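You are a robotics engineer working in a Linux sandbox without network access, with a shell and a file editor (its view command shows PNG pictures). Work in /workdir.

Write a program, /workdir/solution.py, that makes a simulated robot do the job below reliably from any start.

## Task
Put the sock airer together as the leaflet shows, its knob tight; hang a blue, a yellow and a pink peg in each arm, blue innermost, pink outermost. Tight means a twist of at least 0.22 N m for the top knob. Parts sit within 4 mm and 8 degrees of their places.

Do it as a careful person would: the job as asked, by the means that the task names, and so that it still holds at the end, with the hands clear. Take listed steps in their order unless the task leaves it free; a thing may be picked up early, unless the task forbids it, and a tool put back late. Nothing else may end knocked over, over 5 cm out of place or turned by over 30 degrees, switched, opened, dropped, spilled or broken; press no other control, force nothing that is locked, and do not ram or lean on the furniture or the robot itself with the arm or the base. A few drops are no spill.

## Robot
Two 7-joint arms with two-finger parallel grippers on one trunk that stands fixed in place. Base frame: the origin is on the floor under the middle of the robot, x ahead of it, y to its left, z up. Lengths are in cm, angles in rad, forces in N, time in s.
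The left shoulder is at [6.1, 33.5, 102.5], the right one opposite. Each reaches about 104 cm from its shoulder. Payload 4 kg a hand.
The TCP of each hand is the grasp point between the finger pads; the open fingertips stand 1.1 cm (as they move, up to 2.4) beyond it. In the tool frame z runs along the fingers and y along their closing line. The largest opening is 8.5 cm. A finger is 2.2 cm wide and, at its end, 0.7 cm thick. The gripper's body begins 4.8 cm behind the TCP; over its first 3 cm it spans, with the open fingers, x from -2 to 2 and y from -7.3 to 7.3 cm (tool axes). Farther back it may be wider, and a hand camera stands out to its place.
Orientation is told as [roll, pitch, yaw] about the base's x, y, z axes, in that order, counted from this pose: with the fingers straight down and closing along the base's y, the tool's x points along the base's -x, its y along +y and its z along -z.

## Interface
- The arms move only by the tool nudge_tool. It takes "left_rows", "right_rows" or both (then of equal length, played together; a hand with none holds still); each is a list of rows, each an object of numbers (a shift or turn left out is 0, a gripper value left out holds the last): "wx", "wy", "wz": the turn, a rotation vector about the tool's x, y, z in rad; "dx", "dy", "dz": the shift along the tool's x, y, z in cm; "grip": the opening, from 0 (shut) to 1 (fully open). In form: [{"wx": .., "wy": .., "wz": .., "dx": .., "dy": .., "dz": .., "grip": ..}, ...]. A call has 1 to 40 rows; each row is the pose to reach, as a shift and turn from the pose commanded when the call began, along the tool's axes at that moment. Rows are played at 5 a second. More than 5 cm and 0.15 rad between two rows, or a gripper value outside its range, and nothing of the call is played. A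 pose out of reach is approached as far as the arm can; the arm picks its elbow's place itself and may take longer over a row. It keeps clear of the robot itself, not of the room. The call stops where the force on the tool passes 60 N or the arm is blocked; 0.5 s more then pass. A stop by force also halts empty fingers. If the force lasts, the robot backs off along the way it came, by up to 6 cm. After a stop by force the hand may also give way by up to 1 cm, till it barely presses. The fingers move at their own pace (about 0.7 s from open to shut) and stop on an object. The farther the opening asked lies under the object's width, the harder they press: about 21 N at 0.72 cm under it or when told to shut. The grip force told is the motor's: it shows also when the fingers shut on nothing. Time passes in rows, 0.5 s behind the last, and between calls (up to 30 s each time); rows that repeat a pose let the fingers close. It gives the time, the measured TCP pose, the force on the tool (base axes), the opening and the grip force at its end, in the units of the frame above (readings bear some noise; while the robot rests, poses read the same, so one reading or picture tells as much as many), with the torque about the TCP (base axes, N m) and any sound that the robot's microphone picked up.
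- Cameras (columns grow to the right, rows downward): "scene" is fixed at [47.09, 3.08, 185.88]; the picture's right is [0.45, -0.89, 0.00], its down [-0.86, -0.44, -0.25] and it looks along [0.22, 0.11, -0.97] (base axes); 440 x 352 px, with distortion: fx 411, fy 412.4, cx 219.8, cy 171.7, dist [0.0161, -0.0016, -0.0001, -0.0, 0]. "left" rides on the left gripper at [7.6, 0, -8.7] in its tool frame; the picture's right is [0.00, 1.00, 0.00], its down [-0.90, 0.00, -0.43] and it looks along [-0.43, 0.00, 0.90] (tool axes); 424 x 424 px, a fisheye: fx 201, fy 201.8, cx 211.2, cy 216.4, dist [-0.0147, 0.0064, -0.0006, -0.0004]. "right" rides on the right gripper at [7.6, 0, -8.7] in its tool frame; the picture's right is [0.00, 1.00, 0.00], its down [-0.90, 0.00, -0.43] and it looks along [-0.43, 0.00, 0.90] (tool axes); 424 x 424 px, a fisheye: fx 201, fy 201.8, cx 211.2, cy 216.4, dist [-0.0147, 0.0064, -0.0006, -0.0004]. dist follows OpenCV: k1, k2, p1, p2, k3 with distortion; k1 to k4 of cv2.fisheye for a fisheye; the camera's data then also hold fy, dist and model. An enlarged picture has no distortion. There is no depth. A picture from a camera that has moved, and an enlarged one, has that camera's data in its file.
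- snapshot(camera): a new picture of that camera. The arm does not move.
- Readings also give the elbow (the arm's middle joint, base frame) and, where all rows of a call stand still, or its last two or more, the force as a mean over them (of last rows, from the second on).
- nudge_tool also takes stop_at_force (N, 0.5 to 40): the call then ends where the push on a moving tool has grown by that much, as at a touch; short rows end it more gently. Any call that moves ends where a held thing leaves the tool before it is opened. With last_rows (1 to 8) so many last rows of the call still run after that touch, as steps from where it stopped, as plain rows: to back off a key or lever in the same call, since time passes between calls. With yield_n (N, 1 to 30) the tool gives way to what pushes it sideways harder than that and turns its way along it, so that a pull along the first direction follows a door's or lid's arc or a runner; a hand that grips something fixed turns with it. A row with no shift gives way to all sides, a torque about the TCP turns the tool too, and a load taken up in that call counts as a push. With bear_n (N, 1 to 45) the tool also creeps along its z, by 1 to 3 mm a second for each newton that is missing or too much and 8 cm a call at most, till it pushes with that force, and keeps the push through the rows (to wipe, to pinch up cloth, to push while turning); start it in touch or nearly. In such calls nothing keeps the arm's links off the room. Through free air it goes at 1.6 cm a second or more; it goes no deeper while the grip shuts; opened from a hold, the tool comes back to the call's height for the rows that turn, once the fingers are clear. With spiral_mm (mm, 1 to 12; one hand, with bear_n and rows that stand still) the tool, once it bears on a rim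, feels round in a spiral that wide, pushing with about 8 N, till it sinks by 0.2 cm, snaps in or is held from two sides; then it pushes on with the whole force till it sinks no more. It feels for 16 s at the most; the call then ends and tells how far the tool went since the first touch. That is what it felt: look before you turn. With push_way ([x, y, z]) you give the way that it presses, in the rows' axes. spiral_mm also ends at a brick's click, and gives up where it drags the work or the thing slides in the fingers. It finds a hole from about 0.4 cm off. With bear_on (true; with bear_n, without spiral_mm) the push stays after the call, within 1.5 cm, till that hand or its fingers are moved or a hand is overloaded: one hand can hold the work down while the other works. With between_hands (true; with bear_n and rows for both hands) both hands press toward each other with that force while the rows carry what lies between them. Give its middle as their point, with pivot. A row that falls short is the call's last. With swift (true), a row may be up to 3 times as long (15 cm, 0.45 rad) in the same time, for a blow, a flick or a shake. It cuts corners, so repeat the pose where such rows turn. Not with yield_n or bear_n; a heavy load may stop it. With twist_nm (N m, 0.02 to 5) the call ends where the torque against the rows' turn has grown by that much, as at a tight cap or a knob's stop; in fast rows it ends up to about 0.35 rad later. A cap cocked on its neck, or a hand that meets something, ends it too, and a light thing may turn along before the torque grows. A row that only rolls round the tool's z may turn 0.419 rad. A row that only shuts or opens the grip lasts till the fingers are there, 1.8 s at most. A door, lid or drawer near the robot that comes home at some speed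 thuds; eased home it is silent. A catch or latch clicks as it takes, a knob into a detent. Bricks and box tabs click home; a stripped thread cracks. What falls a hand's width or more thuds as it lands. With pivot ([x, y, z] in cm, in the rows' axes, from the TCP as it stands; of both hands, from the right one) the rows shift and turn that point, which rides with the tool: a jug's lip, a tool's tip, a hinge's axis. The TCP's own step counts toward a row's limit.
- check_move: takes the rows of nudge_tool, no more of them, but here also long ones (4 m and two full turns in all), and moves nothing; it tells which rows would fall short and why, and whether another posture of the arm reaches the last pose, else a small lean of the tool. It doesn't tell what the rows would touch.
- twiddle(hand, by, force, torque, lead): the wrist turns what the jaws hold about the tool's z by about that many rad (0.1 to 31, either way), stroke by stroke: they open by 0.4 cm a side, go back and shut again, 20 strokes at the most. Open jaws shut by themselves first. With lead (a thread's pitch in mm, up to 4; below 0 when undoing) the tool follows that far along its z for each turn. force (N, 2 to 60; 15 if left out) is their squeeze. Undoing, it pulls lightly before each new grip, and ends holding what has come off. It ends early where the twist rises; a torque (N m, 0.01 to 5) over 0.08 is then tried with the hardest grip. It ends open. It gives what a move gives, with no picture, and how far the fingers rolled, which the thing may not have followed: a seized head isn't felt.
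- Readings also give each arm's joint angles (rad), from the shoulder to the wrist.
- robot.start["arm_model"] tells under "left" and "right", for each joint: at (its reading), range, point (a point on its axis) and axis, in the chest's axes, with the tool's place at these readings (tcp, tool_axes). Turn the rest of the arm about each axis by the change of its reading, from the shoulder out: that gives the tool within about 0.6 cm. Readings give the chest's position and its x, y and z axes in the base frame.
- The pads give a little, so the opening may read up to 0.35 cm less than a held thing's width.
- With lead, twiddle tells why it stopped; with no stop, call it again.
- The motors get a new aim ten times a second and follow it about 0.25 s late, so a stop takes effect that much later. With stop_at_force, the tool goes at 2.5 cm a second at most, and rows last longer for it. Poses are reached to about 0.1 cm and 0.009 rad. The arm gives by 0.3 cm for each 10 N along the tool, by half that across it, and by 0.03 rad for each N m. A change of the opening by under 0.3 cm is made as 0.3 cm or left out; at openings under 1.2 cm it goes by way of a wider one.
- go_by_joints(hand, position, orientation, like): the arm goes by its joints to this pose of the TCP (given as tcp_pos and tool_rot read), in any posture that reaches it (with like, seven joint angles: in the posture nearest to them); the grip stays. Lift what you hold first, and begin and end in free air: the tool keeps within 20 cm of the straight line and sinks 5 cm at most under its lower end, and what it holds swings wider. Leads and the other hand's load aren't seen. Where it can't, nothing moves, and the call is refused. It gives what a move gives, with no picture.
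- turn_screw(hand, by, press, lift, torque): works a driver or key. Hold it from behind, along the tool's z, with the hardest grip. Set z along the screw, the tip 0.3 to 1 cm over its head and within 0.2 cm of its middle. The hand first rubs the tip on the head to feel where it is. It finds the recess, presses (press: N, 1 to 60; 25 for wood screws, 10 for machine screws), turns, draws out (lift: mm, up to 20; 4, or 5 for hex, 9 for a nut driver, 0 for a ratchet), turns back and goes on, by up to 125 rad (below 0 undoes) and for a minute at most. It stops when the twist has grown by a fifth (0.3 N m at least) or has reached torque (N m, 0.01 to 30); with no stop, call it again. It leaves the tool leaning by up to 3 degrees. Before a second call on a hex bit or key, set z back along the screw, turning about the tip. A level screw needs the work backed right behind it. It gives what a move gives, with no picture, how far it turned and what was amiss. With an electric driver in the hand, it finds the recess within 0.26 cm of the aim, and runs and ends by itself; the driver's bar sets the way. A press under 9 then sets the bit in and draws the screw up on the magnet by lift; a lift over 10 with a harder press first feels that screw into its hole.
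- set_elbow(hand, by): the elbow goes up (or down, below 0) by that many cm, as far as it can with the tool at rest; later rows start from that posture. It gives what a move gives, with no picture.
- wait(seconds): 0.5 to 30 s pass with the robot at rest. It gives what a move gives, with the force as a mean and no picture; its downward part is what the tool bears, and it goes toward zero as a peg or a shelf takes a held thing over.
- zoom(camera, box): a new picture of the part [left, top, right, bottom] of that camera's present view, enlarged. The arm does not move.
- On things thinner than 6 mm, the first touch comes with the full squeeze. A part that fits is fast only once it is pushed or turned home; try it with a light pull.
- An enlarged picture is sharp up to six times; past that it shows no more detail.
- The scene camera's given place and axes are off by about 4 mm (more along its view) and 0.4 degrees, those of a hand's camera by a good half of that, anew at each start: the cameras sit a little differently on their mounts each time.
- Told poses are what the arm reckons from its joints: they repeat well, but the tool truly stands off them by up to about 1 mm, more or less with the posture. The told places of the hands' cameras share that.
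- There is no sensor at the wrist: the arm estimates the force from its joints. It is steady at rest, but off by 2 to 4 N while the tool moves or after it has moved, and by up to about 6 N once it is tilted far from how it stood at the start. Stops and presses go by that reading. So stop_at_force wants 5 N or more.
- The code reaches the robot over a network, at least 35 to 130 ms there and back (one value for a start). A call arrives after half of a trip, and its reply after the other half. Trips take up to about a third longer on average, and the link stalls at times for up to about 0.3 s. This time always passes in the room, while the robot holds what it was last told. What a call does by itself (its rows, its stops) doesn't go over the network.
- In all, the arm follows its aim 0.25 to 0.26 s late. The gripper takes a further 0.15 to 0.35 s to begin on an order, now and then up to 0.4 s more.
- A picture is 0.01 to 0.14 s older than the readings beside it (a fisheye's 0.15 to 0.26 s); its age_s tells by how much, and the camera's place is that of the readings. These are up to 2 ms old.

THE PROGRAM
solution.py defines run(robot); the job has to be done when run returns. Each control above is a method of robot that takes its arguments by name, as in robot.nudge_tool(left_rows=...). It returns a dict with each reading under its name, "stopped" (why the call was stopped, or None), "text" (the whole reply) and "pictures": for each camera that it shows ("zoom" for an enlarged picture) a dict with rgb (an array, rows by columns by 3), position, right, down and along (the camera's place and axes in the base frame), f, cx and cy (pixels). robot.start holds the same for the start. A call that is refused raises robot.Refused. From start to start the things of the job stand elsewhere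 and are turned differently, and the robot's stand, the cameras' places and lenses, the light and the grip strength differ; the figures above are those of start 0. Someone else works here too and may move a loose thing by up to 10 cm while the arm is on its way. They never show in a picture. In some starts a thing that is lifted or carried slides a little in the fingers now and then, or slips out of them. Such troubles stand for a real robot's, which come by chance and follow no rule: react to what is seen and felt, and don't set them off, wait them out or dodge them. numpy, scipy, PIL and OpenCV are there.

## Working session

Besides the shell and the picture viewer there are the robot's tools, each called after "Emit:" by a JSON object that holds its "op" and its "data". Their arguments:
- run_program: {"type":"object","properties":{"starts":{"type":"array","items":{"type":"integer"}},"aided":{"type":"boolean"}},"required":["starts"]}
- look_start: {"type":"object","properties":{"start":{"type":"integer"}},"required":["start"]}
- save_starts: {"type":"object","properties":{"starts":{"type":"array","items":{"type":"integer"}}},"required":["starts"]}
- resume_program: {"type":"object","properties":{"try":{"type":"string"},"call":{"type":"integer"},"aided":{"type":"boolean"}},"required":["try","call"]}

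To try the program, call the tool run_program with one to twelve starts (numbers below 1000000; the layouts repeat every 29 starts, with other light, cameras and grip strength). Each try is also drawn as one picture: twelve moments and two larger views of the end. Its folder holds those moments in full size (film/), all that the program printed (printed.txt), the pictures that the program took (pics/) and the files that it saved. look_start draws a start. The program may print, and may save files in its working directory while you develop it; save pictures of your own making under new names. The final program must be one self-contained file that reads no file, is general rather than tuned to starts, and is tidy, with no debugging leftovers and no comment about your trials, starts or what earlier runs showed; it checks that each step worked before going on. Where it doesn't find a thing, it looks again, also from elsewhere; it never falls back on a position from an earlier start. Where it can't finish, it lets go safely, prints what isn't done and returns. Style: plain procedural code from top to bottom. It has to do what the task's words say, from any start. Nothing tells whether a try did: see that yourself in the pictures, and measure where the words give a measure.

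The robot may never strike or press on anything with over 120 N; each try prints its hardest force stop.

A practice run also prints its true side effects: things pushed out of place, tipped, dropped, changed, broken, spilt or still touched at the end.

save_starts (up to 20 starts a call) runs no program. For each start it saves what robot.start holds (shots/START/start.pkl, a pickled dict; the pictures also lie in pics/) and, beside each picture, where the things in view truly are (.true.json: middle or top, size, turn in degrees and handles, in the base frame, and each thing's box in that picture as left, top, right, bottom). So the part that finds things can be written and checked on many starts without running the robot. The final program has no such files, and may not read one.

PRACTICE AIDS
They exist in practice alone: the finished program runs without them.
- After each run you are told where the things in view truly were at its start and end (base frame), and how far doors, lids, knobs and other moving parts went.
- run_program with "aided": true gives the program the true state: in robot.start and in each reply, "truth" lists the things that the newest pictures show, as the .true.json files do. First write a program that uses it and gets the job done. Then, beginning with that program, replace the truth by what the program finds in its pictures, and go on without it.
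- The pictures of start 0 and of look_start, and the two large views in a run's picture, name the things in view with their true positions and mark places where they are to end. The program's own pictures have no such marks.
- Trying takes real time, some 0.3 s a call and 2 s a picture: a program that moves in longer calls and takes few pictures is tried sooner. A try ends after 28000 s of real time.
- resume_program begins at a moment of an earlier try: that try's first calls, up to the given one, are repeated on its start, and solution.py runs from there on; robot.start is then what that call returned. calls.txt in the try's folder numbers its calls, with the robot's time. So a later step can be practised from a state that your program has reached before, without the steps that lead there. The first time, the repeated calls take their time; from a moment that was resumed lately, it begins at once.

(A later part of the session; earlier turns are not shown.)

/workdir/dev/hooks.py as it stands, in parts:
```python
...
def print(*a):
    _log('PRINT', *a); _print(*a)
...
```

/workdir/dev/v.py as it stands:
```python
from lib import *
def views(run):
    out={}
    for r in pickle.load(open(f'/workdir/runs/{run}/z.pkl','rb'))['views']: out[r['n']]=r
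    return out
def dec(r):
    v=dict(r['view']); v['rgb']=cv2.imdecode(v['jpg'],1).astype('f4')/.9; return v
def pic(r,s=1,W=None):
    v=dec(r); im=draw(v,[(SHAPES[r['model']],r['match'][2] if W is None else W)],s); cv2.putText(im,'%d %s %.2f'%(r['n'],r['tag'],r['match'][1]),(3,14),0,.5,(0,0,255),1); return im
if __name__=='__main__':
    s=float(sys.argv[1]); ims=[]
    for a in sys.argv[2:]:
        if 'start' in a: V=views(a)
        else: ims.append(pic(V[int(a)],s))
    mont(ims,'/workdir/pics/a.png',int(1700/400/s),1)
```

```bash
cd /workdir; cut -c1-230 runs/028_start25/log.txt; ls runs/028_start25/pics | head -30
```

```text
   4   2840 [[1.85 1.44  inf  inf  inf  inf]
 [ inf  inf  inf  inf  inf  inf]]
   8   2848   v1 host left q0.72 e16.1 arm#19 [74.59 21.1  89.3 ] y44.0 t0.1 ERR [-0.01  0.    0.  ] y0 t0
  13   2854 over [('slotte', [74.6, 21.1, 89.3], 44.0, 0), ('blue a', [73.3, 19.8, 89.1], -135.0, 3), ('yellow', [75.8, 22.3, 90.0], 44.0, 5)] [1.7 0.5 2.8] 2.88
  14   2857   press None left [ 0.02 -0.    0.02] F [1.7 0.8 2.4] 
  15   2857 round [('slotte', [74.6, 21.1, 89.3], 44.0, 0), ('blue a', [73.3, 19.8, 89.1], -135.0, 3), ('yellow', [75.8, 22.3, 90.0], 44.0, 5)] [1.7 0.8 2.4] 2.88
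  17   2858 shut [('slotte', [74.7, 21.2, 89.2], 44.0, 1), ('blue a', [73.5, 20.0, 89.1], -135.0, 2), ('yellow', [75.9, 22.4, 89.8], 44.0, 4)] [1.5 0.6 2.4] 2.05
  20   2861 open [('slotte', [74.6, 21.1, 89.3], 44.0, 0), ('blue a', [73.3, 19.8, 89.1], -135.0, 3), ('yellow', [75.8, 22.3, 90.0], 44.0, 5)] [1.7 0.8 2.3] 2.91
  22   2863 shut [('slotte', [74.7, 21.2, 89.2], 44.0, 1), ('blue a', [73.5, 20.0, 89.1], -135.0, 2), ('yellow', [75.9, 22.5, 89.8], 44.0, 5)] [1.7 0.7 2.6] 2.05
  23   2866   ! nudge_tool left stopped in row 12 (left hand): the force on the tool changed by as much as was asked; the commanded pose now lies on the row's line, as far along as the tool got None  [75.66, 22.74, 94.37] F [0.1, 
  23   2866   press None left [0.2  0.1  2.02] F [ 0.1 -0.3  5.1] 
  24   2866 pressed [('slotte', [74.9, 21.2, 89.1], 44.0, 2), ('blue a', [73.6, 20.0, 89.0], -135.0, 1), ('yellow', [76.1, 22.5, 89.6], 44.0, 2)] [ 0.1 -0.3  5.1] 2.01
  27   2869 open [('slotte', [74.6, 21.2, 89.2], 44.0, 0), ('blue a', [73.4, 19.9, 89.1], -135.0, 2), ('yellow', [75.8, 22.4, 89.9], 44.0, 4)] [1.4 0.9 2.7] 2.91
  32   2882 PRINT Not done: yellow peg, yellow peg, yellow peg, yellow peg, pink peg, pink peg, pink peg, pink peg
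  32   2882 END real 2767 cpu 7
1781_zoom.json
1781_zoom.png
1782_scene.json
1782_scene.png
1783_left.json
1783_left.png
1784_right.json
1784_right.png
1789_zoom.json
1789_zoom.png
1794_zoom.json
1794_zoom.png
1796_zoom.json
1796_zoom.png
1798_zoom.json
1798_zoom.png
1801_zoom.json
1801_zoom.png
1803_zoom.json
1803_zoom.png
1805_zoom.json
1805_zoom.png
1808_zoom.json
1808_zoom.png
```

```bash
cd /workdir; cat > dev/ps.py <<'E'
import re,sys,glob
for f in sorted(sum((glob.glob(f'/workdir/runs/{r}_*/log.txt') for r in sys.argv[1:]),[])):
    out=[];cur=None;name=''
    for l in open(f):
        if ' STEP ' in l: name=l.split()[4]
        if ' way ' in l and 'peg' in l:
            z=re.search(r' z \[(.*?)\]',l).group(1).split(); cur=[name[0]+str(int(round(57.3*__import__('math').acos(min(1,abs(float(z[2]))))/15)))+':']; out.append(cur)
        if 'press' in l and 'off seat' in l and cur is not None and name in('blue','yellow','pink'):
            cur.append('%.1f'%float(l.split('off seat')[1].strip(' []\n').split()[2]))
    print(f.split('/')[3][:3],f.split('/')[3][9:],' '.join(c[0]+','.join(c[1:]) for c in out if len(c)>1).replace('-0.0','0').replace('0.0','0').replace('0.','.'))
E
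python dev/ps.py 021 025 027
```

```text
021 23 b0:3.8,-.1 b0:3.5,-.4 b1:4.4 b1:4.4 b1:3.5,-.2 b1:4.0,-.2 y0:4.2,-.1 y0:4.1,-.3 y1:4.7 y1:3.7,-.2 y2:4.1,-.2 p0:4.2,3.9,2.5,2.4,2.4,2.3,-.8 p0:3.9,-.3 p1:3.4,-.6 p1:3.5,-.4
021 3 b0:3.6,-.2 b0:4.2,-.1 b1:4.1,-.1 b1:4.5 b1:4.4 b1:3.7,-.2 y0:3.5,-.4 y0:4.1,-.1 y0:3.7,-.3 y0:4.1,-.3 p0:3.7,-.5 p0:3.7,-.3 p1:4.2,4.0,3.4,-1.2 p5:3.6 p4:4.0,3.7,3.3,3.2,3.0,2.9,2.8 p4:4.0,3.1,3.1,3.0,2.8,2.8,3.0
021 31 b0:4.1,3.7,3.4,2.4,-.2 b0:-.1 b1:3.9,-.2 b1:4.4 b1:3.9,-.1 y0:3.6,-.3 y0:4.3 y1:3.6,-.2 y1:3.5,-.3 y2:2.5,-.3 p0:3.7,-.3 p1:4.0,-.3 p0:3.5,-.3 p1:3.7,-.2
021 35 b0:3.1,-.5 b0:3.6,-.2 b0:4.0,-.1 b0:4.1,-.1 y0:3.6,-.3 y0:3.8,-.2 y1:3.8,-.2 y0:3.9,-.3 p0:3.5,-.5 p0:3.9,-.4
021 4 
021 40 b0:3.8,0 b0:3.7,-.2 b1:4.5 b1:4.7 b1:3.9,0 b1:4.0,-.2 y0:3.6,-.3 y0:4.0,-.3 y1:4.2,-.1 y2:4.5 y2:3.8,-.2 p1:3.9,3.2,-.4 p0:3.8,-.4 p0:4.3 p0:4.1,3.6,-.2
021 42 b0:3.8,-.2 b0:-.2 b1:3.9,-.2 b1:3.8,-.1 y0:4.0,-.3 y1:4.5 y1:4.4 y1:4.4 y1:3.2,-.3 y1:4.4 y1:4.1,-.1 y1:3.8,-.2 p0:3.8,2.3,-.5 p0:4.0,-.4
021 44 
021 46 b0:4.0,-.1 b0:3.4,-.1 b1:4.5 b1:3.9,-.2 b1:3.0,-.2 y0:4.0,-.3 y0:3.7,-.2 y1:3.7,-.2 y2:4.0,-.2 p0:4.0,2.5,2.3,2.2,2.2,2.1,-.8 p1:4.1,-.3 p1:3.7,-.3 p1:3.6,-.3
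021 48 b0:3.6,-.2 b0:3.8,-.1 b1:3.7,-.2 b1:3.8,0 y0:3.5,-.4 y0:4.0,2.4,-.2 y0:3.6,-.3 y0:3.9,-.2 p0:3.3,-.6 p0:3.6,-.5 p0:3.9,3.2,2.3,2.2,2.2,2.1,-.7 p1:3.8,-.5
021 56 b0:4.0,-.1 b0:3.7,-.2 b0:4.1,-.2 b1:4.4 b1:3.6,-.3 y0:3.9,-.3 y0:3.9,-.2 y0:3.5,-.2 y0:3.6,-.3 p0:3.9,-.4 p0:3.6,-.4 p0:4.2,-.3 p1:4.2,3.8,-.6
021 57 b0:4.2,-.1 b1:3.8,-.1 b2:3.8,-.1 b2:3.9,0 y0:4.0,3.2,-.4 y1:3.9,-.1 y2:3.8,-.2 y1:3.8,-.2 p0:4.0,3.1,-.3 p0:3.5,-.5 p2:3.7,-.2 p2:3.8,1.9,1.4,.3 p3:2.9,1.7 p3:3.6,2.7,1.5,.5,.1
025 4 b0:4.1,3.6,-.1 b1:3.8,-.2 b1:3.8,-.1
025 44 b0:4.4 b0:4.3 b0:4.6 b0:4.2,3.4,0
025 67 b0:4.2,-.1 b0:3.7,-.2 b1:4.0,-.2 b4:4.5 b4:3.5,-.1 y0:3.9,-.1 y0:4.1,-.3 y1:3.7,-.2 y1:-.3 p0:3.6,-.2 p0:3.9,3.3,-.4 p1:3.9,-.2
025 68 b0:4.2,-.1 b0:3.8,-.2 b1:.2,.1 b2:3.7,-.1 y0:3.8,-.1 y0:3.6,-.2 y1:3.8,-.2 y1:3.6,-.3 p0:4.1,-.2 p0:3.6,-.3 p1:4.2,-.3 p1:3.9,-.1
025 70 b0:3.8,-.1 b1:3.9,-.3 b2:3.8,-.1 b2:3.7,-.1 y0:.1 y0:3.7,-.1 y0:3.6,-.3 y1:4.0,-.2 y1:3.8,-.4 p0:3.6,-.2 p0:3.4,-.4 p3:3.6,-.1 p1:3.8,-.2
025 72 b0:-.1 b1:3.7,-.1 b1:3.8,-.2 b2:3.9,-.2 y0:4.0,2.4,-.3 y0:3.6,-.2 y1:3.6,-.2 y2:-.1 p0:3.8,1.0,-.5 p0:3.8,-.3 p0:3.7,-.4 p1:3.3,-.4
025 76 b0:4.1,3.8,2.9,2.3,1.6,-.1 b0:4.0,-.2 b2:0 b1:-.2 y0:3.7,-.3 y0:3.8,-.1 y1:3.7,-.2 y1:4.0,-.2 p0:3.7,-.2 p0:3.6,-.4 p0:3.9,-.3 p1:3.7,-.3
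025 78 b0:0 b1:4.0,-.1 b1:3.6,-.1 b2:3.9,-.1 y0:3.9,-.3 y0:4.1,3.5,-.2 y1:3.7,-.2 y2:4.0,-.3 p0:3.4,-.5 p0:4.1,3.6,3.3,2.1,-.3 p1:3.5,-.4 p1:3.5,-.3
025 79 b0:-.1
025 80 b0:3.7,-.1 b1:-.2 b1:3.7,-.2 b2:3.8,-.1 y0:4.2,2.5,-.3 y0:4.0,2.5,2.0,-.5 y2:3.8,-.3 y1:3.5,-.3 p0:4.0,3.4,2.4,2.2,2.2,2.1,-.8
025 82 b0:0 b0:4.1,-.1 b3:2.0,-.4 b2:4.1,3.2,-.1 y0:3.8,-.3 y0:3.5,-.1 y1:3.5,-.3 y1:3.7,-.2 p0:4.0,3.7,3.3,3.0,-.2 p0:3.4,-.5 p0:3.4,-.5 p1:3.5,-.2
025 86 b0:4.2,-.1 b1:3.7,-.1 b3:-18.7 b3:4.5 b3:3.7,-.2
027 25 b0:4.2,-.1 b3:4.6 b3:4.0,0 b0:3.8,-.1 y3:4.6 y3:4.1,2.2,2.0,1.6,1.4,1.5,.7,.7,.7,.8 p3:3.9,-.4 p0:3.4,-.4 p2:3.3,-.7
027 26 b0:3.6,-.1 b4:3.8,-.2 y4:3.5,-.3 y2:4.0,4.0,3.9,3.9,-.3 y0:4.0,-.2 y0:3.8,3.7,3.7,3.7,3.6,3.6,3.5,3.6,3.5,3.6 y1:3.7,3.6,3.5,3.6,3.5,3.6,3.5,3.5,3.5,3.5 y0:3.6,3.6,3.6,3.6,3.6,3.6,3.5,3.6,3.6,3.6 y0:3.6,3.6,3.5,3.6,3.6,3.6,3.5,3.5,3.5,3.5 y0:3.7,3.6,3.6,3.6,3.6,3.6,3.5,3.5,3.5,3.6 y1:3.7,3.6,3.6,3.6,3.6,3.6,3.5,3.5,3.6,3.5 y0:3.6,3.5,3.5,3.5,3.5,3.6,3.4,3.5,3.5,3.5,-16.2 y3:4.3,3.8,-.6 p0:3.5,-.5
027 44 b2:3.9,0 b0:4.2,-.1 b4:-.1 y0:3.7,-.3 y1:3.5,-.2 y0:4.1,3.3,-.2 y2:3.8,-.1 p1:4.0,-.2
027 79 b0:3.7,0 b0:4.2,-.2 b0:3.8,-.1 b2:3.8,-.1 y2:4.0,-.1 y4:4.4,4.3 y4:4.3,4.3 y4:4.3,4.3 y4:4.4,4.3 y4:4.3,4.3 y4:3.6,-.3 y0:3.7,-.2 y3:3.7,-.1 p0:3.5,-.3 p3:3.6,-.3 p1:-.3 p2:3.8,3.4,-.6
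027 80 b0:3.6,-.1 b1:3.6,-.2 b1:3.8,-.1 y1:3.9,2.5,-.3 y1:3.3,-.4 y3:4.1,2.6,2.4,2.3,1.9,1.7,-.2 y1:4.4,4.3 y1:4.4,4.3 y1:4.4,4.4 y1:4.4 y1:4.4,4.3 y1:4.4,4.3 y1:4.4,4.3 y1:4.4,4.4,-15.1 p3:3.7,-.4 p2:4.3,4.3 p2:4.3,4.3 p2:4.3,4.3 p2:3.7,-.1 p3:3.5,1.4,-.3 p1:3.9,-.3
027 86 b0:4.3,0 b0:4.0,-.1 b3:3.7,-.4 b2:3.8,-.2 y4:3.6,1.8,-.3 y0:3.6,-.4 y2:3.6,-.3 p0:3.5,-.5 p0:4.2,4.1,-.5 p2:3.9,-.4 p3:3.6,-.3
```

```bash
cd /workdir; grep -n "off seat" runs/027_start26/log.txt | grep " 3\.[5-7]" | sed -n '3p;12p;70p' | cut -c1-60;  grep -n "off seat" runs/027_start80/log.txt | grep " 4\.[34]" | sed -n '1p;14p;18p' | cut -c1-60; dev/lg 027_start26 1660 1700 170 | head -40
```

```text
282: 660   1227   press None left [0.02 0.07 4.44] F [0.9 0.
611:1461   2496   press None left [-0.02  0.13  5.32] F [1.6
1013:2179   3481   press None left [ 0.07 -0.01  4.38] F [1.
664:1617   2631   press None left [ 0.04 -0.07  5.29] F [ 0.
758:1740   2770   press None left [-0.02 -0.12  5.22] F [ 0.
866:1993   3142   press None left [0.05 0.01 5.72] F [-2.7  
1660 2738 v295 load left q0.65 e3.3 yellow peg#11 [45.03 59.71 92.67] y-20.0 t4.9
1663 2742 press None left [-0.07 -0.02 5.47] F [1.1 2.1 7.] off seat [-0.28 -0.24 3.52]
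1664 2742 v296 load left q0.67 e3.4 yellow peg#11 [44.93 59.41 92.64] y-20.4 t5.6
1667 2747 press None left [0.07 0.12 5.51] F [2.3 2.2 5.2] off seat [0.23 0.08 3.57]
1668 2747 v297 load left q0.65 e3.3 yellow peg#11 [45.18 59.58 92.69] y-20.3 t0.2
1672 2753 way yellow peg left cost 0.1 g0 at [0.87 0.02 2.15] z [-0.1 -0. -0.99] y [-0. -1. 0.] hold 8.6
1675 2757 v298 host left q0.88 e29.3 arm#18 [46.59 58.92 89.31] y159.8 t0.1 ERR [0.09 0.02 0.01] y-0 t0
1676 2757 v299 load left q0.68 e3.8 yellow peg#11 [44.73 64.55 95.1] y-20.3 t2.9
1676 2757 moved in hand [-0.03 0. -0.03] [-0.11 -3. 0.02] op 1.4
1679 2762 v300 load left q0.65 e3.6 yellow peg#11 [45.22 59.37 94.96] y-20.3 t4.0
1683 2769 press None left [-0.07 0.04 4.63] F [1.4 1.6 2.7] off seat [0.09 -0.01 3.68]
1684 2769 v301 load left q0.69 e3.6 yellow peg#11 [45.21 59.47 92.72] y-20.4 t1.4
1685 2772 press None left [-0.04 0.03 5.23] F [0.3 1.6 5.4] off seat [0.11 -0.01 3.57]
1686 2772 v302 load left q0.69 e3.7 yellow peg#11 [45.2 59.49 92.68] y-20.4 t1.8
1688 2775 press None left [0.02 0.05 5.23] F [1.2 2.7 4.7] off seat [-0.03 0.1 3.56]
1689 2775 v303 load left q0.70 e3.8 yellow peg#11 [45.16 59.55 92.67] y-20.3 t4.0
1692 2779 press None left [0.02 -0.01 5.32] F [1.5 2.3 4.1] off seat [0.21 0.2 3.58]
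1693 2779 v304 load left q0.70 e3.7 yellow peg#11 [45.28 59.6 92.7] y-20.0 t2.7
1696 2784 press None left [0.01 -0.01 5.29] F [2.9 3. 5.5] off seat [0.1 -0.12 3.56]
1697 2784 v305 load left q0.68 e3.5 yellow peg#11 [45.23 59.49 92.67] y-20.4 t3.2
1700 2788 press None left [0.01 0.03 5.39] F [0.8 0.8 6.2] off seat [0.31 0.01 3.59]
```

```bash
cd /workdir; dev/lg 027_start80 1590 1635 170 | head -34; grep -n "way pink" runs/027_start80/log.txt | cut -c1-140; cd dev; python v.py 1 027_start26 299 300 302 305; cp ../pics/a.png ../pics/b.png
```

```text
1593 2594 press None left [-0.03 -0.05 -0.09] F [1.6 0. -0.3] 
1594 2594 v262 load left q0.72 e3.7 yellow peg#9 [71.24 2.35 103.01] y9.3 t95.0 ERR [0.04 -0.05 0.11] y0 t0
1594 2594 moved in hand [-0.31 0.12 0.39] [0.68 5.23 -1.77] op 2.28
1597 2599 CONTORTED right [-0.53 2.11 -1.97 1.26 0.24 0.78 -2.27] [-0.05 1.3 0. 1.29 0. -1.82 -2.31]
1597 2599 route right n [16, 121, 8] room 2.5 (2.5 2.5) strain [1.3, 1.3, 0.0] cpu 0.1
1599 2608 ! go_by_joints right None None [34.36, -58.91, 112.02] F [0.3, 1.3, 1.6] M [-0.12, 0.19, 0.07]
1604 2612 v263 load left q0.54 e1.4 yellow peg#9 [71.01 2.63 103.16] y-2.8 t101.3 ERR [-0.09 0.23 0.46] y-12 t9
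1604 2612 moved in hand [0.04 0.03 -0.02] [-5.51 0.21 -0.29] op 1.39
1604 2612 way yellow peg left cost 3.7 g0 at [-0.6 -0.11 1.13] z [0.28 0.1 -0.96] y [0.02 -1. -0.09] hold 0.2
1607 2620 v264 host left q0.81 e19.7 arm#19 [63.49 5.1 89.31] y-87.3 t0.0 ERR [-0.01 -0.1 0.01] y-0 t0
1609 2620 v265 load left q0.52 e1.4 yellow peg#9 [67.92 7.06 94.53] y-85.0 t26.0 ERR [-0.28 1.46 -0.57] y1 t22
1613 2624 v266 load left q0.48 e1.3 yellow peg#9 [63.51 3.29 95.28] y-87.3 t1.1 ERR [-0.29 -0.11 0.18] y-1 t-3
1617 2631 press None left [0.04 -0.07 5.29] F [0.7 -0.7 -0.6] off seat [0.03 -0.09 4.41]
1618 2631 v267 load left q0.44 e0.9 yellow peg#9 [63.6 3.32 93.51] y-86.9 t0.2 ERR [-0.3 -0.08 -0.09] y-1 t-4
1619 2634 press None left [-0.03 0.04 5.98] F [1.3 -1.1 1.5] off seat [-0.01 -0.05 4.32]
1620 2634 v268 load left q0.47 e1.1 yellow peg#9 [63.56 3.4 93.44] y-87.0 t1.1 ERR [-0.24 -0. -0.06] y-1 t-4
1623 2638 way yellow peg left cost 4.3 g0 at [-0.62 -0.11 1.1] z [0.3 0.1 -0.95] y [0.02 -1. -0.09] hold 0.2
1626 2641 v269 host left q0.77 e18.5 arm#19 [63.54 5.1 89.31] y-87.1 t0.1 ERR [0.04 -0.1 0.01] y-0 t0
1628 2641 v270 load left q0.53 e1.5 yellow peg#9 [67.93 7.29 94.68] y-84.5 t25.5 ERR [-0.27 1.29 -0.42] y1 t20
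1632 2645 v271 load left q0.51 e1.4 yellow peg#9 [63.6 3.34 95.24] y-86.9 t0.5 ERR [-0.3 -0.06 0.14] y-1 t-4
770:1751   2794 way pink peg left cost 0.8  g8 at [0.   0.   1.26] z [ 0.  0. -1.] y [0. 1. 0.] hold 0.2
776:1763   2811 way pink peg left cost 0.4  g0 at [ 0.01 -0.    1.27] z [-0.02  0.   -1.  ] y [0. 1. 0.] hold 0.2
780:1792   2820 way pink peg left cost 0.8  g8 at [0.   0.   1.26] z [ 0.  0. -1.] y [0. 1. 0.] hold 0.2
786:1803   2856 way pink peg left cost 0.4  g0 at [-0.04 -0.03  1.39] z [-0.01 -0.   -1.  ] y [-0.  1. -0.] hold 0.3
790:1832   2866 way pink peg right cost 1.1  g8 at [0.   0.   1.26] z [ 0.  0. -1.] y [0. 1. 0.] hold 0.2
796:1845   2905 way pink peg right cost 0.8  g0 at [0.04 0.02 1.26] z [-0.01  0.   -1.  ] y [0. 1. 0.] hold 0.2
802:1875   2919 way pink peg left cost 2.2  g7 at [-0.51  0.    1.36] z [ 0.26  0.   -0.97] y [-0. -1. -0.] hold 0.3
808:1888   2961 way pink peg left cost 1.8  g0 at [-0.43 -0.03  1.35] z [ 0.28 -0.   -0.96] y [-0. -1.  0.] hold 0.3
813:1918   2975 way pink peg left cost 7.0 HANDOVER g801 at [-2.06  0.   -4.4 ] z [1. 0. 0.] y [-0. -1. -0.] hold 0.7
815:1922   3010 way pink peg left cost 11.2 HANDOVER g449 at [ 0.    2.16 -3.89] z [ 0.   -0.97 -0.26] y [-1. -0. -0.] hold 1.0
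821:1934   3027 way pink peg left cost 7.3 HANDOVER g0 at [-0.01  2.14 -3.91] z [ 0.   -0.96 -0.27] y [-1.  0. -0.] hold 0.5
831:1951   3064 way pink peg right cost 1.5  g0 at [-1.47  0.03  1.18] z [ 0.72 -0.   -0.7 ] y [0. 1. 0.] hold 0.6
851:1970   3100 way pink peg right cost 7.9  g426 at [0.   1.48 1.08] z [ 0.   -0.5  -0.87] y [1. 0. 0.] hold 1.5
857:1983   3123 way pink peg right cost 1.7  g0 at [0.01 1.73 1.29] z [ 0.   -0.49 -0.87] y [1. 0. 0.] hold 2.3
869:1997   3147 way pink peg right cost 1.8  g0 at [0.   1.72 1.25] z [ 0.01 -0.5  -0.87] y [1.   0.   0.01] hold 2.1
881:2011   3165 way pink peg right cost 2.0  g0 at [0.01 1.8  1.15] z [ 0.01 -0.54 -0.84] y [1.   0.   0.01] hold 2.0
893:2025   3182 way pink peg right cost 3.5  g0 at [0.01 1.91 0.98] z [ 0.01 -0.6  -0.8 ] y [1.   0.   0.01] hold 1.5
909:2038   3200 way pink peg left cost 10.7 HANDOVER g810 at [-1.87  0.   -3.42] z [ 0.87  0.   -0.5 ] y [0. 1. 0.] hold 0.7
915:2054   3230 way pink peg left cost 8.6 HANDOVER g0 at [-2.14  0.01 -3.37] z [ 0.84 -0.   -0.55] y [-0.  1. -0.] hold 0.5
926:2075   3266 way pink peg right cost 3.3  g0 at [1.4  0.   1.17] z [-0.71 -0.   -0.71] y [-0.  1. -0.] hold 0.5
951:2111   3332 way pink peg right cost 11.1 HANDOVER g1007 at [-2.18  0.13 -5.52] z [ 0.99 -0.07  0.11] y [-0.   -0.85 -0.52] hold 4.2
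953:2117   3346 way pink peg left cost 16.7 HANDOVER g418 at [ 0.    1.89 -0.6 ] z [ 0. -1.  0.] y [1. 0. 0.] hold 1.0
960:2132   3379 way pink peg left cost 12.9 HANDOVER g0 at [-0.03  1.81 -0.67] z [ 0.   -1.    0.03] y [ 1.  0. -0.] hold 0.3
970:2152   3416 way pink peg right cost 6.9 HANDOVER g0 at [ 1.61 -0.02 -6.01] z [-0.58 -0.    0.82] y [ 0. -1.  0.] hold 0.3
980:2172   3450 way pink peg left cost 1.8  g0 at [0.52 0.   1.36] z [-0.27 -0.01 -0.96] y [-0.01  1.   -0.  ] hold 0.3
```

View /workdir/pics/b.png

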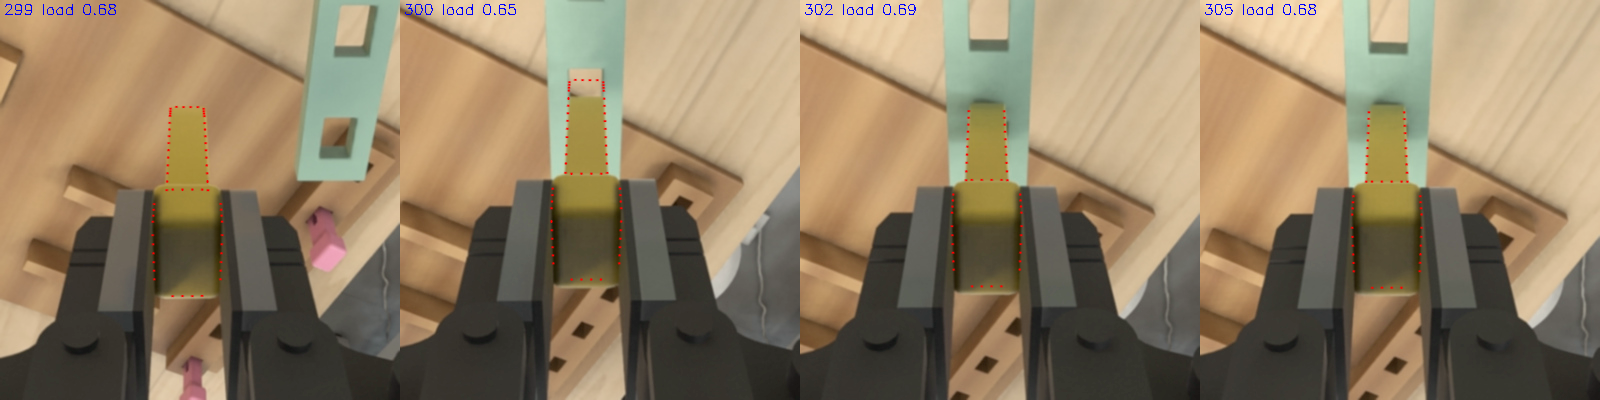

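```bash
cd /workdir; cat src/20_fit.py; cd dev; python v.py 1 027_start80 262 263 265 266
```

```text
# ---------------------------------------------------------------- measuring in pictures

def project(view, points):
    local = (points - view["pose"][:3, 3]) @ view["pose"][:3, :3]
    return local[..., :2] / np.maximum(local[..., 2:], 0.1) * view["f"] + view["centre"]


def sample(image, pixels):
    pixels = pixels.astype(np.float32)
    return cv2.remap(image, pixels[..., 0], pixels[..., 1], cv2.INTER_LINEAR, borderMode=cv2.BORDER_REPLICATE)


def in_picture(view, pixels, margin=2):
    return ((pixels > margin) & (pixels < np.array(view["rgb"].shape[1::-1]) - 1 - margin)).all(-1)


def visible_edges(model, where, view):
    """Edge samples that the view shows: points, pixels, outward normals, outline flags, lengths in pixels."""
    eye = apply(inverse(where), view["pose"][:3, 3])
    points, along, face_a, face_b, rounding = np.split(model["edges"], [3, 6, 9, 12], 1)
    sight = unit(eye - points)
    facing = np.sort(np.c_[(face_a * sight).sum(1), (face_b * sight).sum(1)], 1)
    outline = facing[:, 0] < 0
    outward = unit(np.cross(along, sight))
    outward *= np.where((outward * (face_a + face_b)).sum(1, keepdims=True) < 0, -1, 1)
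    points = points + rounding * np.where(outline[:, None], outward, unit(face_a + face_b))
    keep = (facing[:, 1] > 0) & (outline | (rounding[:, 0] < 0.11) & (facing[:, 0] > 0.12))
    keep &= length(np.cross(unit(along), sight)) > 0.1
    pixels = project(view, apply(where, points))
    keep &= in_picture(view, pixels)
    keep[keep] = ~hidden(points[keep], eye, model["core"])
    keep[keep] = ~hidden(apply(where, points[keep]), view["pose"][:3, 3], view["blockers"])
    points, pixels = points[keep], pixels[keep]
    tangent = project(view, apply(where, points + along[keep])) - pixels
    normals = unit(np.c_[-tangent[:, 1], tangent[:, 0]])
    beyond = project(view, apply(where, points + 0.01 * outward[keep])) - pixels
    normals *= np.sign((normals * beyond).sum(1, keepdims=True))
    return points, pixels, normals, outline[keep], length(tangent)


def nearest_edges(image, pixels, normals, reach):
    """For each pixel, how far along its normal the likeliest image edge lies, and its strength."""
    step = 0.5 if reach < 5 else 1.0
    offsets = np.arange(-reach - 2, reach + 2.1, step)
    line = pixels[:, None] + offsets[:, None] * normals[:, None]
    aside = np.c_[-normals[:, 1], normals[:, 0]][:, None]
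    profile = sum(sample(image, line + k * aside) for k in (-2, 0, 2)) / 3
    slope = length(profile[:, 2:] - profile[:, :-2]) / (2 * step)
    left, peak, right = slope[:, :-2], slope[:, 1:-1], slope[:, 2:]
    strength = peak ** 2 / (peak ** 2 + 12) * ((peak >= left) & (peak > right))
    liking = strength * np.sqrt(peak) * np.exp(-(1.5 * offsets[2:-2] / reach) ** 2)
    best = np.arange(len(pixels)), liking.argmax(1)
    between = (right - left)[best] / (2 * np.maximum((2 * peak - left - right)[best], 1e-3))
    return offsets[2:-2][best[1]] + step * np.clip(between, -1, 1), strength[best]


def nudged(where, change):
    return where @ pose(change[:3], turn(change[3:]))


def pixel_scale(view, point):
    return view["f"] / max((point - view["pose"][:3, 3]) @ view["pose"][:3, 2], 1)


def fit(model, where, view, expected, slack, about, reaches):
    """Moves the model onto the edges in the view.

    slack tells how far it may be from the expected pose: three shifts and three turns in the frame about.
    """
    firmness = np.diag(1 / np.square(slack))
    for reach in reaches:
        points, pixels, normals = visible_edges(model, where, view)[:3]
        if len(points) < 8:
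            break
        points = apply(where, points)
        slopes = [project(view, points + 0.001 * axis) - pixels for axis in about[:3, :3].T]
        by_shift = np.stack([(slope * normals).sum(1) for slope in slopes], 1) * 1000
        rows = np.c_[by_shift, np.cross(apply(inverse(about), points), by_shift)]
        offsets, strengths = nearest_edges(view["rgb"], pixels, normals, reach)
        back = inverse(about) @ expected @ inverse(where) @ about
        pull = firmness @ np.r_[back[:3, 3], turn_vector(back[:3, :3])]
        change = np.zeros(6)
        for scale in (0.8, 0.4, 0.25, 0.25):
            weights = strengths / (1 + ((offsets - rows @ change) / (scale * reach)) ** 2) ** 2 * 0.5 / reach
            change = np.linalg.solve((rows.T * weights) @ rows + firmness, (rows.T * weights) @ offsets + pull)
        where = nudged(about, change) @ inverse(about) @ where
    return where


GREY = [(0, 0.7, 0, 0.18), (0, -0.5, 0, 0.15), (1, -0.35, 0, 0.1), (-1, 0.35, 0, 0.1)]
# Each colour is a set of bounds on log(green / red), log(blue / red) and log(green).
COLOURS = {"mint": [(1, 0, 0, -0.06), (1, -0.6, 0, -0.09)], "blue": [(0, 0.5, 0, -0.14)],
           "pink": [(-1, 0, 0, -0.14), (-1.35, 1, 0, -0.06)], "brown": [(0, -0.7, 0, -0.36)],
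           "yellow": [(1.15, -0.5, 0, -0.19), (0, -0.5, 0, -0.25)], "any": [(0, 0, 0, 1)],
           "white": GREY + [(0, 0, 0.3, -1.27)], "dark": GREY + [(0, 0, -0.3, 1.48)]}


def chroma(rgb):
    red, green, blue = np.moveaxis(np.log(rgb + 4), -1, 0)
    return np.stack([green - red, blue - red, green], -1)


def tinted(view, colour, leeway=0.0):
    """The view's picture with a fourth layer that tells, from 0 to 1, where it has that colour."""
    bounds = np.array(COLOURS[colour], np.float32)
    if "chroma" not in view:
        view["chroma"] = chroma(view["rgb"])
    margin = np.min([view["chroma"] @ bound[:3] + bound[3] for bound in bounds], 0)
    return np.dstack([view["rgb"], np.clip((margin + leeway) / 0.08 + 0.5, 0, 1)])


def rated(model, where, view, layers):
    """A pose with the share of the model's edges that the view confirms, and their net length."""
    _, pixels, normals, outline, lengths = visible_edges(model, where, view)
    if len(pixels) < 8:
        return Match(-np.inf, 0.0, where)
    offsets, strengths = nearest_edges(view["rgb"], pixels, normals, 2.5)
    inside, outside = sample(layers, np.array([pixels - 3 * normals, pixels + 3 * normals]))[..., 3]
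    found = strengths * np.exp(-(offsets / 1.5) ** 2)
    found *= 0.2 + 0.8 * np.where(outline, inside, np.maximum(inside, outside))
    # Edges that fall on one another in the picture count once.
    pixels = pixels + offsets[:, None] * normals
    between = pixels[:, None] - pixels
    across = (between * normals).sum(2)
    along = np.abs((between * normals[:, ::-1] * (-1, 1)).sum(2))
    overlap = np.exp(-(across / 3) ** 2) * np.maximum(1 - along / lengths, 0) * (normals @ normals.T) ** 4
    weights = lengths / overlap.sum(1) / pixel_scale(view, apply(where, model["middle"]))
    evidence = weights @ (found - np.where(outline, 0.4, 0.25))
    weights *= np.where(outline, 1, 0.5)
    return Match(evidence, weights @ found / (weights.sum() + 1.5), where)


def slid(model, guess, view, layers, span):
    """The guess, shifted across the view to where colour and contrast suit it best, and a score."""
    _, pixels, normals, outline, _ = visible_edges(model, guess, view)
    if outline.sum() < 8:
        return guess, 0.0
    scale = pixel_scale(view, apply(guess, model["middle"]))
    grain = np.clip(span / 7, 0.1, 0.35)
    steps = np.arange(-round(span / grain), round(span / grain) + 1) * grain
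    shifts = np.stack(np.meshgrid(steps, steps), -1).reshape(-1, 1, 2)
    pixels, normals = (values[outline][::outline.sum() // 70 + 1] for values in (pixels, normals))
    inside, outside = (sample(layers, pixels + scale * (shifts + side * grain * normals)) for side in (-1, 1))
    contrast = np.square(inside - outside)[..., :3].sum(-1)
    scores = (inside[..., 3] * (1 - 0.5 * outside[..., 3]) * contrast / (contrast + 400)).mean(1)
    return shifted(guess, view["pose"][:3, :2] @ shifts[scores.argmax(), 0]), scores.max()


def locate(model, guesses, view, layers, span, slack, about=None):
    """The match near one of the guesses that the view bears out best."""
    def frame(where):
        return pose(apply(where, model["middle"])) if about is None else about

    def settled(start, guess):
        reach = np.clip(0.45 * pixel_scale(view, apply(start, model["middle"])), 6, 12)
        where = fit(model, start, view, guess, slack, frame(start), (reach, 0.7 * reach, 4, 2.5, 2))
        return rated(model, where, view, layers), guess

    rough = sorted(((*slid(model, guess, view, layers, span), guess) for guess in guesses), key=lambda r: -r[1])
    results = [settled(start, guess) for start, _, guess in rough[:16]] + [settled(guesses[0], guesses[0])]
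    chance = np.random.default_rng(0)
    scatter = np.minimum(slack, (0.15, 0.15, 0.3, 0.15, 0.15, 0.05))
    for kept, rounds in ((4, 3), (1, 6)):
        results = sorted(results, key=lambda result: -result[0].evidence)[:kept]
        for k in list(range(len(results))) * rounds:
            match, guess = results[k]
            jolt = nudged(frame(match.pose), chance.normal(size=6) * scatter) @ inverse(frame(match.pose))
            results[k] = max(results[k], settled(jolt @ match.pose, guess), key=lambda result: result[0].evidence)
    return results[0][0]
```

View /workdir/pics/a.png

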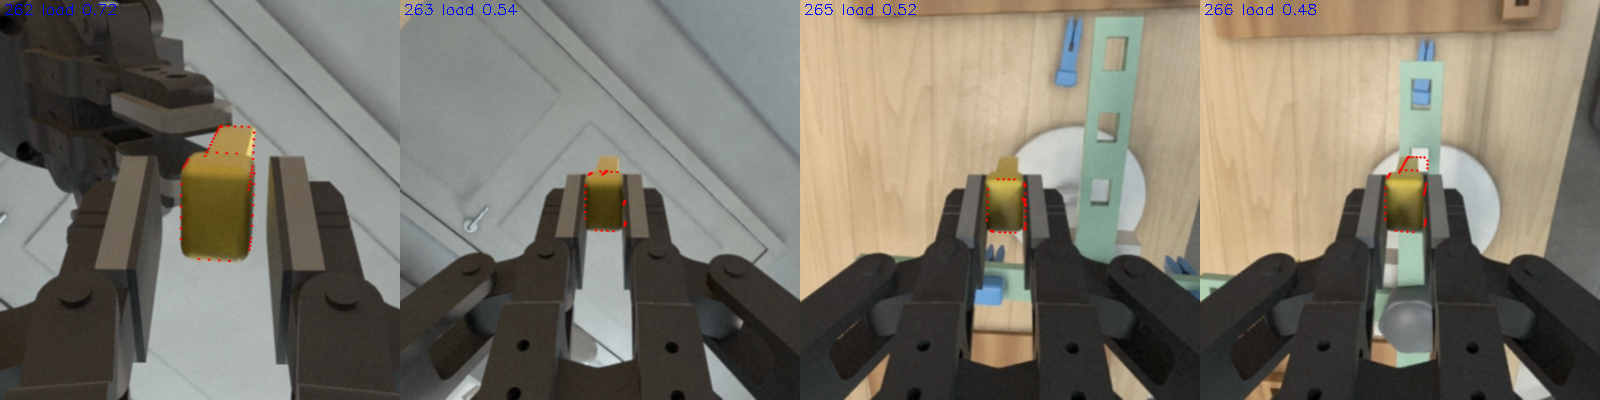

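```bash
cd /workdir; grep -n "way yellow" runs/027_start26/log.txt | cut -c1-150 | sed -E 's/ +/ /g' | tail -22 | head -16; dev/lg 027_start26 1585 1640 170 | head -44
```

```text
526:1283 2186 way yellow peg left cost 21.7 HANDOVER g123 at [ 1. -1.56 -3. ] z [-0.71 0.71 0. ] y [-0. -0. -1.] hold 4.1
533:1317 2213 way yellow peg left cost 19.5 HANDOVER g1063 at [-2.23 -0.45 -1.72] z [ 0.85 0.17 -0.5 ] y [ 0.2 -0.98 -0. ] hold 3.0
538:1324 2260 way yellow peg left cost 13.7 HANDOVER g421 at [ 0. 1.99 -0.1 ] z [ 0. -0.97 -0.26] y [-1. -0. -0.] hold 1.1
544:1337 2278 way yellow peg left cost 11.8 HANDOVER g0 at [0.01 2.29 0.13] z [ 0. -0.97 -0.25] y [-1. -0. -0.] hold 1.1
552:1371 2317 way yellow peg left cost 18.6 HANDOVER g885 at [-1.71 0.49 -2.76] z [ 0.92 -0.34 -0.17] y [-0. 0.43 -0.9 ] hold 4.8
554:1377 2354 way yellow peg left cost 18.5 HANDOVER g531 at [ 0.17 1.64 -2.92] z [-0.12 -0.99 -0.06] y [ 0.43 -0. -0.9 ] hold 4.2
560:1387 2370 way yellow peg left cost 17.2 HANDOVER g0 at [ 0.07 1.86 -2.99] z [-0.14 -0.99 -0. ] y [ 0. 0. -1.] hold 2.3
570:1409 2414 way yellow peg right cost 6.1 HANDOVER g0 at [-1.05 0.02 -4.91] z [ 0.89 -0.03 0.46] y [-0.03 -1. 0. ] hold 0.1
580:1428 2453 way yellow peg left cost 0.4 g0 at [0.05 0. 1.31] z [-0. 0.01 -1. ] y [-0. -1. -0.01] hold 0.2
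626:1478 2516 way yellow peg left cost 0.1 g0 at [0.89 0.01 2.04] z [-0.12 -0. -0.99] y [-0. -1. 0.] hold 4.6
672:1527 2576 way yellow peg left cost 0.1 g0 at [0.85 0.01 2.08] z [-0.1 -0. -1. ] y [-0. -1. 0.] hold 5.1
718:1576 2635 way yellow peg left cost 0.1 g0 at [0.76 0.01 2.08] z [-0.05 0. -1. ] y [-0. -1. -0.] hold 4.6
764:1623 2693 way yellow peg left cost 0.1 g0 at [0.83 0.02 2.08] z [-0.09 -0. -1. ] y [-0. -1. 0.] hold 5.1
810:1672 2753 way yellow peg left cost 0.1 g0 at [0.87 0.02 2.15] z [-0.1 -0. -0.99] y [-0. -1. 0.] hold 8.6
856:1721 2812 way yellow peg left cost 0.1 g0 at [0.77 0.01 2.17] z [-0.07 0. -1. ] y [-0. -1. -0.] hold 8.6
906:1803 2893 way yellow peg left cost 5.3 g24 at [0. 1.37 1.13] z [ 0. -0.71 -0.71] y [1. 0. 0.] hold 1.2
1585 2650 press None left [-0.02 0.04 4.47] F [0.9 2.7 3.] off seat [0.06 0.16 3.62]
1586 2650 v275 load left q0.66 e3.4 yellow peg#11 [45.11 59.6 92.72] y-20.3 t1.1
1587 2652 press None left [-0.03 0.05 5.24] F [1.7 1.3 5.7] off seat [0.03 0.21 3.58]
1588 2652 v276 load left q0.68 e3.6 yellow peg#11 [45.03 59.68 92.68] y-20.1 t0.8
1590 2655 press None left [0. -0.01 5.14] F [1.2 2.1 4.7] off seat [-0.14 0.27 3.52]
1591 2655 v277 load left q0.69 e3.7 yellow peg#11 [45.04 59.68 92.62] y-20.0 t3.7
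1594 2660 press None left [0.07 0.05 5.33] F [2.8 1.1 4.2] off seat [0.17 0.43 3.57]
1595 2660 v278 load left q0.72 e3.9 yellow peg#11 [45.25 59.78 92.66] y-20.0 t2.8
1598 2664 press None left [-0.03 -0.02 5.27] F [1.1 2.7 6.7] off seat [0.01 0.07 3.57]
1599 2664 v279 load left q0.70 e3.7 yellow peg#11 [45.17 59.59 92.66] y-19.9 t3.5
1602 2669 press None left [0.01 0. 5.39] F [2.2 3.5 4.1] off seat [0.25 0.19 3.59]
1603 2669 v280 load left q0.70 e3.7 yellow peg#11 [45.28 59.67 92.67] y-20.0 t0.8
1606 2673 press None left [-0.02 0.05 5.26] F [0.4 1.6 7.] off seat [-0.26 0.4 3.48]
1607 2673 v281 load left q0.71 e3.8 yellow peg#11 [45.09 59.73 92.6] y-19.9 t7.5
1610 2678 press None left [0.06 0. 5.45] F [-0.7 3.6 6.4] off seat [0.26 0.62 3.53]
1611 2678 v282 load left q0.70 e3.8 yellow peg#11 [45.3 59.87 92.64] y-19.6 t4.3
1614 2682 press None left [0.02 -0.02 5.42] F [-0.1 2. 7.5] off seat [0.04 -0.08 3.53]
1615 2682 v283 load left q0.67 e3.5 yellow peg#11 [45.21 59.54 92.65] y-20.2 t5.0
1618 2687 press None left [-0.03 0.06 5.52] F [0.1 -0.1 8.4] off seat [0.46 0.19 3.54]
1619 2687 v284 load left q0.66 e3.4 yellow peg#11 [45.37 59.68 92.65] y-20.1 t1.0
1623 2693 way yellow peg left cost 0.1 g0 at [0.83 0.02 2.08] z [-0.09 -0. -1.] y [-0. -1. 0.] hold 5.1
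1626 2697 v285 host left q0.85 e25.7 arm#18 [46.55 58.91 89.3] y159.7 t0.0 ERR [0.05 0.01 0.] y-0 t0
1627 2697 v286 load left q0.68 e3.8 yellow peg#11 [42.25 63.87 95.02] y-20.3 t2.9
1627 2697 moved in hand [0.02 -0. 0.01] [-0.09 -2.88 0.01] op 1.4
1630 2702 v287 load left q0.67 e3.7 yellow peg#11 [44.98 59.51 95.01] y-20.3 t0.2
1634 2709 press None left [0.03 0.09 4.55] F [1.2 3.5 4.9] off seat [-0.14 0.07 3.69]
1635 2709 v288 load left q0.66 e3.3 yellow peg#11 [44.92 59.53 92.75] y-20.2 t1.8
1636 2712 press None left [-0.01 0.01 5.27] F [1.4 3.7 5.8] off seat [-0.17 0.09 3.61]
1637 2712 v289 load left q0.70 e3.7 yellow peg#11 [44.93 59.53 92.69] y-20.2 t2.4
1639 2715 press None left [-0.03 -0.01 5.19] F [0.8 3.1 6.5] off seat [-0.38 0.16 3.56]
1640 2715 v290 load left q0.68 e3.6 yellow peg#11 [44.86 59.56 92.64] y-20.3 t5.0
```

```bash
cd /workdir; dev/lg 027_start26 1426 1446 170 | head -24; grep "off seat" runs/027_start26/log.txt | sed -n '1,9p' | cut -c1-130; cd dev;  python v.py 1 027_start26 232 234 235 236 237
```

```text
1428 2453 v232 load left q0.59 e2.8 yellow peg#11 [76.29 27.73 102.83] y13.6 t78.7
1428 2453 way yellow peg left cost 0.4 g0 at [0.05 0. 1.31] z [-0. 0.01 -1.] y [-0. -1. -0.01] hold 0.2
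1431 2460 v233 host left q0.85 e26.1 arm#18 [46.48 58.72 89.31] y161.7 t0.0 ERR [0.08 0.02 0.01] y-0 t0
1433 2460 v234 load left q0.67 e3.7 yellow peg#11 [42.09 63.69 94.42] y-19.0 t2.1
1433 2460 moved in hand [-0.49 -0.01 0.62] [0.02 2.31 -0.01] op 1.4
1436 2466 v235 load left q0.70 e4.0 yellow peg#11 [44.88 59.3 95.] y-18.5 t0.1
1440 2472 press None left [-0.01 0.08 4.68] F [2.2 2.5 5.2] off seat [0.03 0.01 3.77]
1441 2472 v236 load left q0.66 e3.3 yellow peg#11 [44.98 59.23 92.82] y-18.4 t1.4
1442 2475 press None left [0. 0.04 5.39] F [2.5 2.6 6.] off seat [0.02 0.06 3.73]
1443 2475 v237 load left q0.68 e3.5 yellow peg#11 [44.99 59.28 92.79] y-18.3 t1.8
1445 2478 press None left [-0.03 -0.03 5.33] F [1.5 3. 5.7] off seat [-0.2 0.09 3.68]
1446 2478 v238 load left q0.67 e3.4 yellow peg#11 [44.91 59.26 92.75] y-18.2 t4.5
  91    183   press None left [0.06 0.07 0.92] F [1.  1.3 0.4] off seat [ 0.05 -0.    0.08]
 152    286   press None left [ 0.04 -0.03  0.89] F [-2.4  1.   1.9] off seat [ 0.03 -0.04  0.03]
 178    329   press None left [-0.02  0.    0.04] F [0.5 3.7 2.1] off seat [-0.05 -0.03  1.25]
 180    332   press None left [0.11 0.03 1.39] F [0.  2.9 3. ] off seat [ 0.08 -0.03  0.1 ]
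 208    379   press None left [-0.07 -0.05  0.02] F [-2.   3.1  1.1] off seat [-0.04 -0.02  1.34]
 210    382   press None left [-0.01  0.04  1.3 ] F [0.5 3.  3.1] off seat [ 0.01  0.11 -0.01]
 237    424   press None left [ 0.04  0.01 -0.01] F [1.7 2.  0. ] off seat [0.09 0.05 1.25]
 239    428   press None left [ 0.12 -0.04  1.15] F [0.8 2.  3.6] off seat [ 0.18  0.01 -0.11]
 268    479   press None left [ 0.01 -0.01  0.01] F [1.8 3.4 0.8] off seat [-0.05 -0.02  1.2 ]
```

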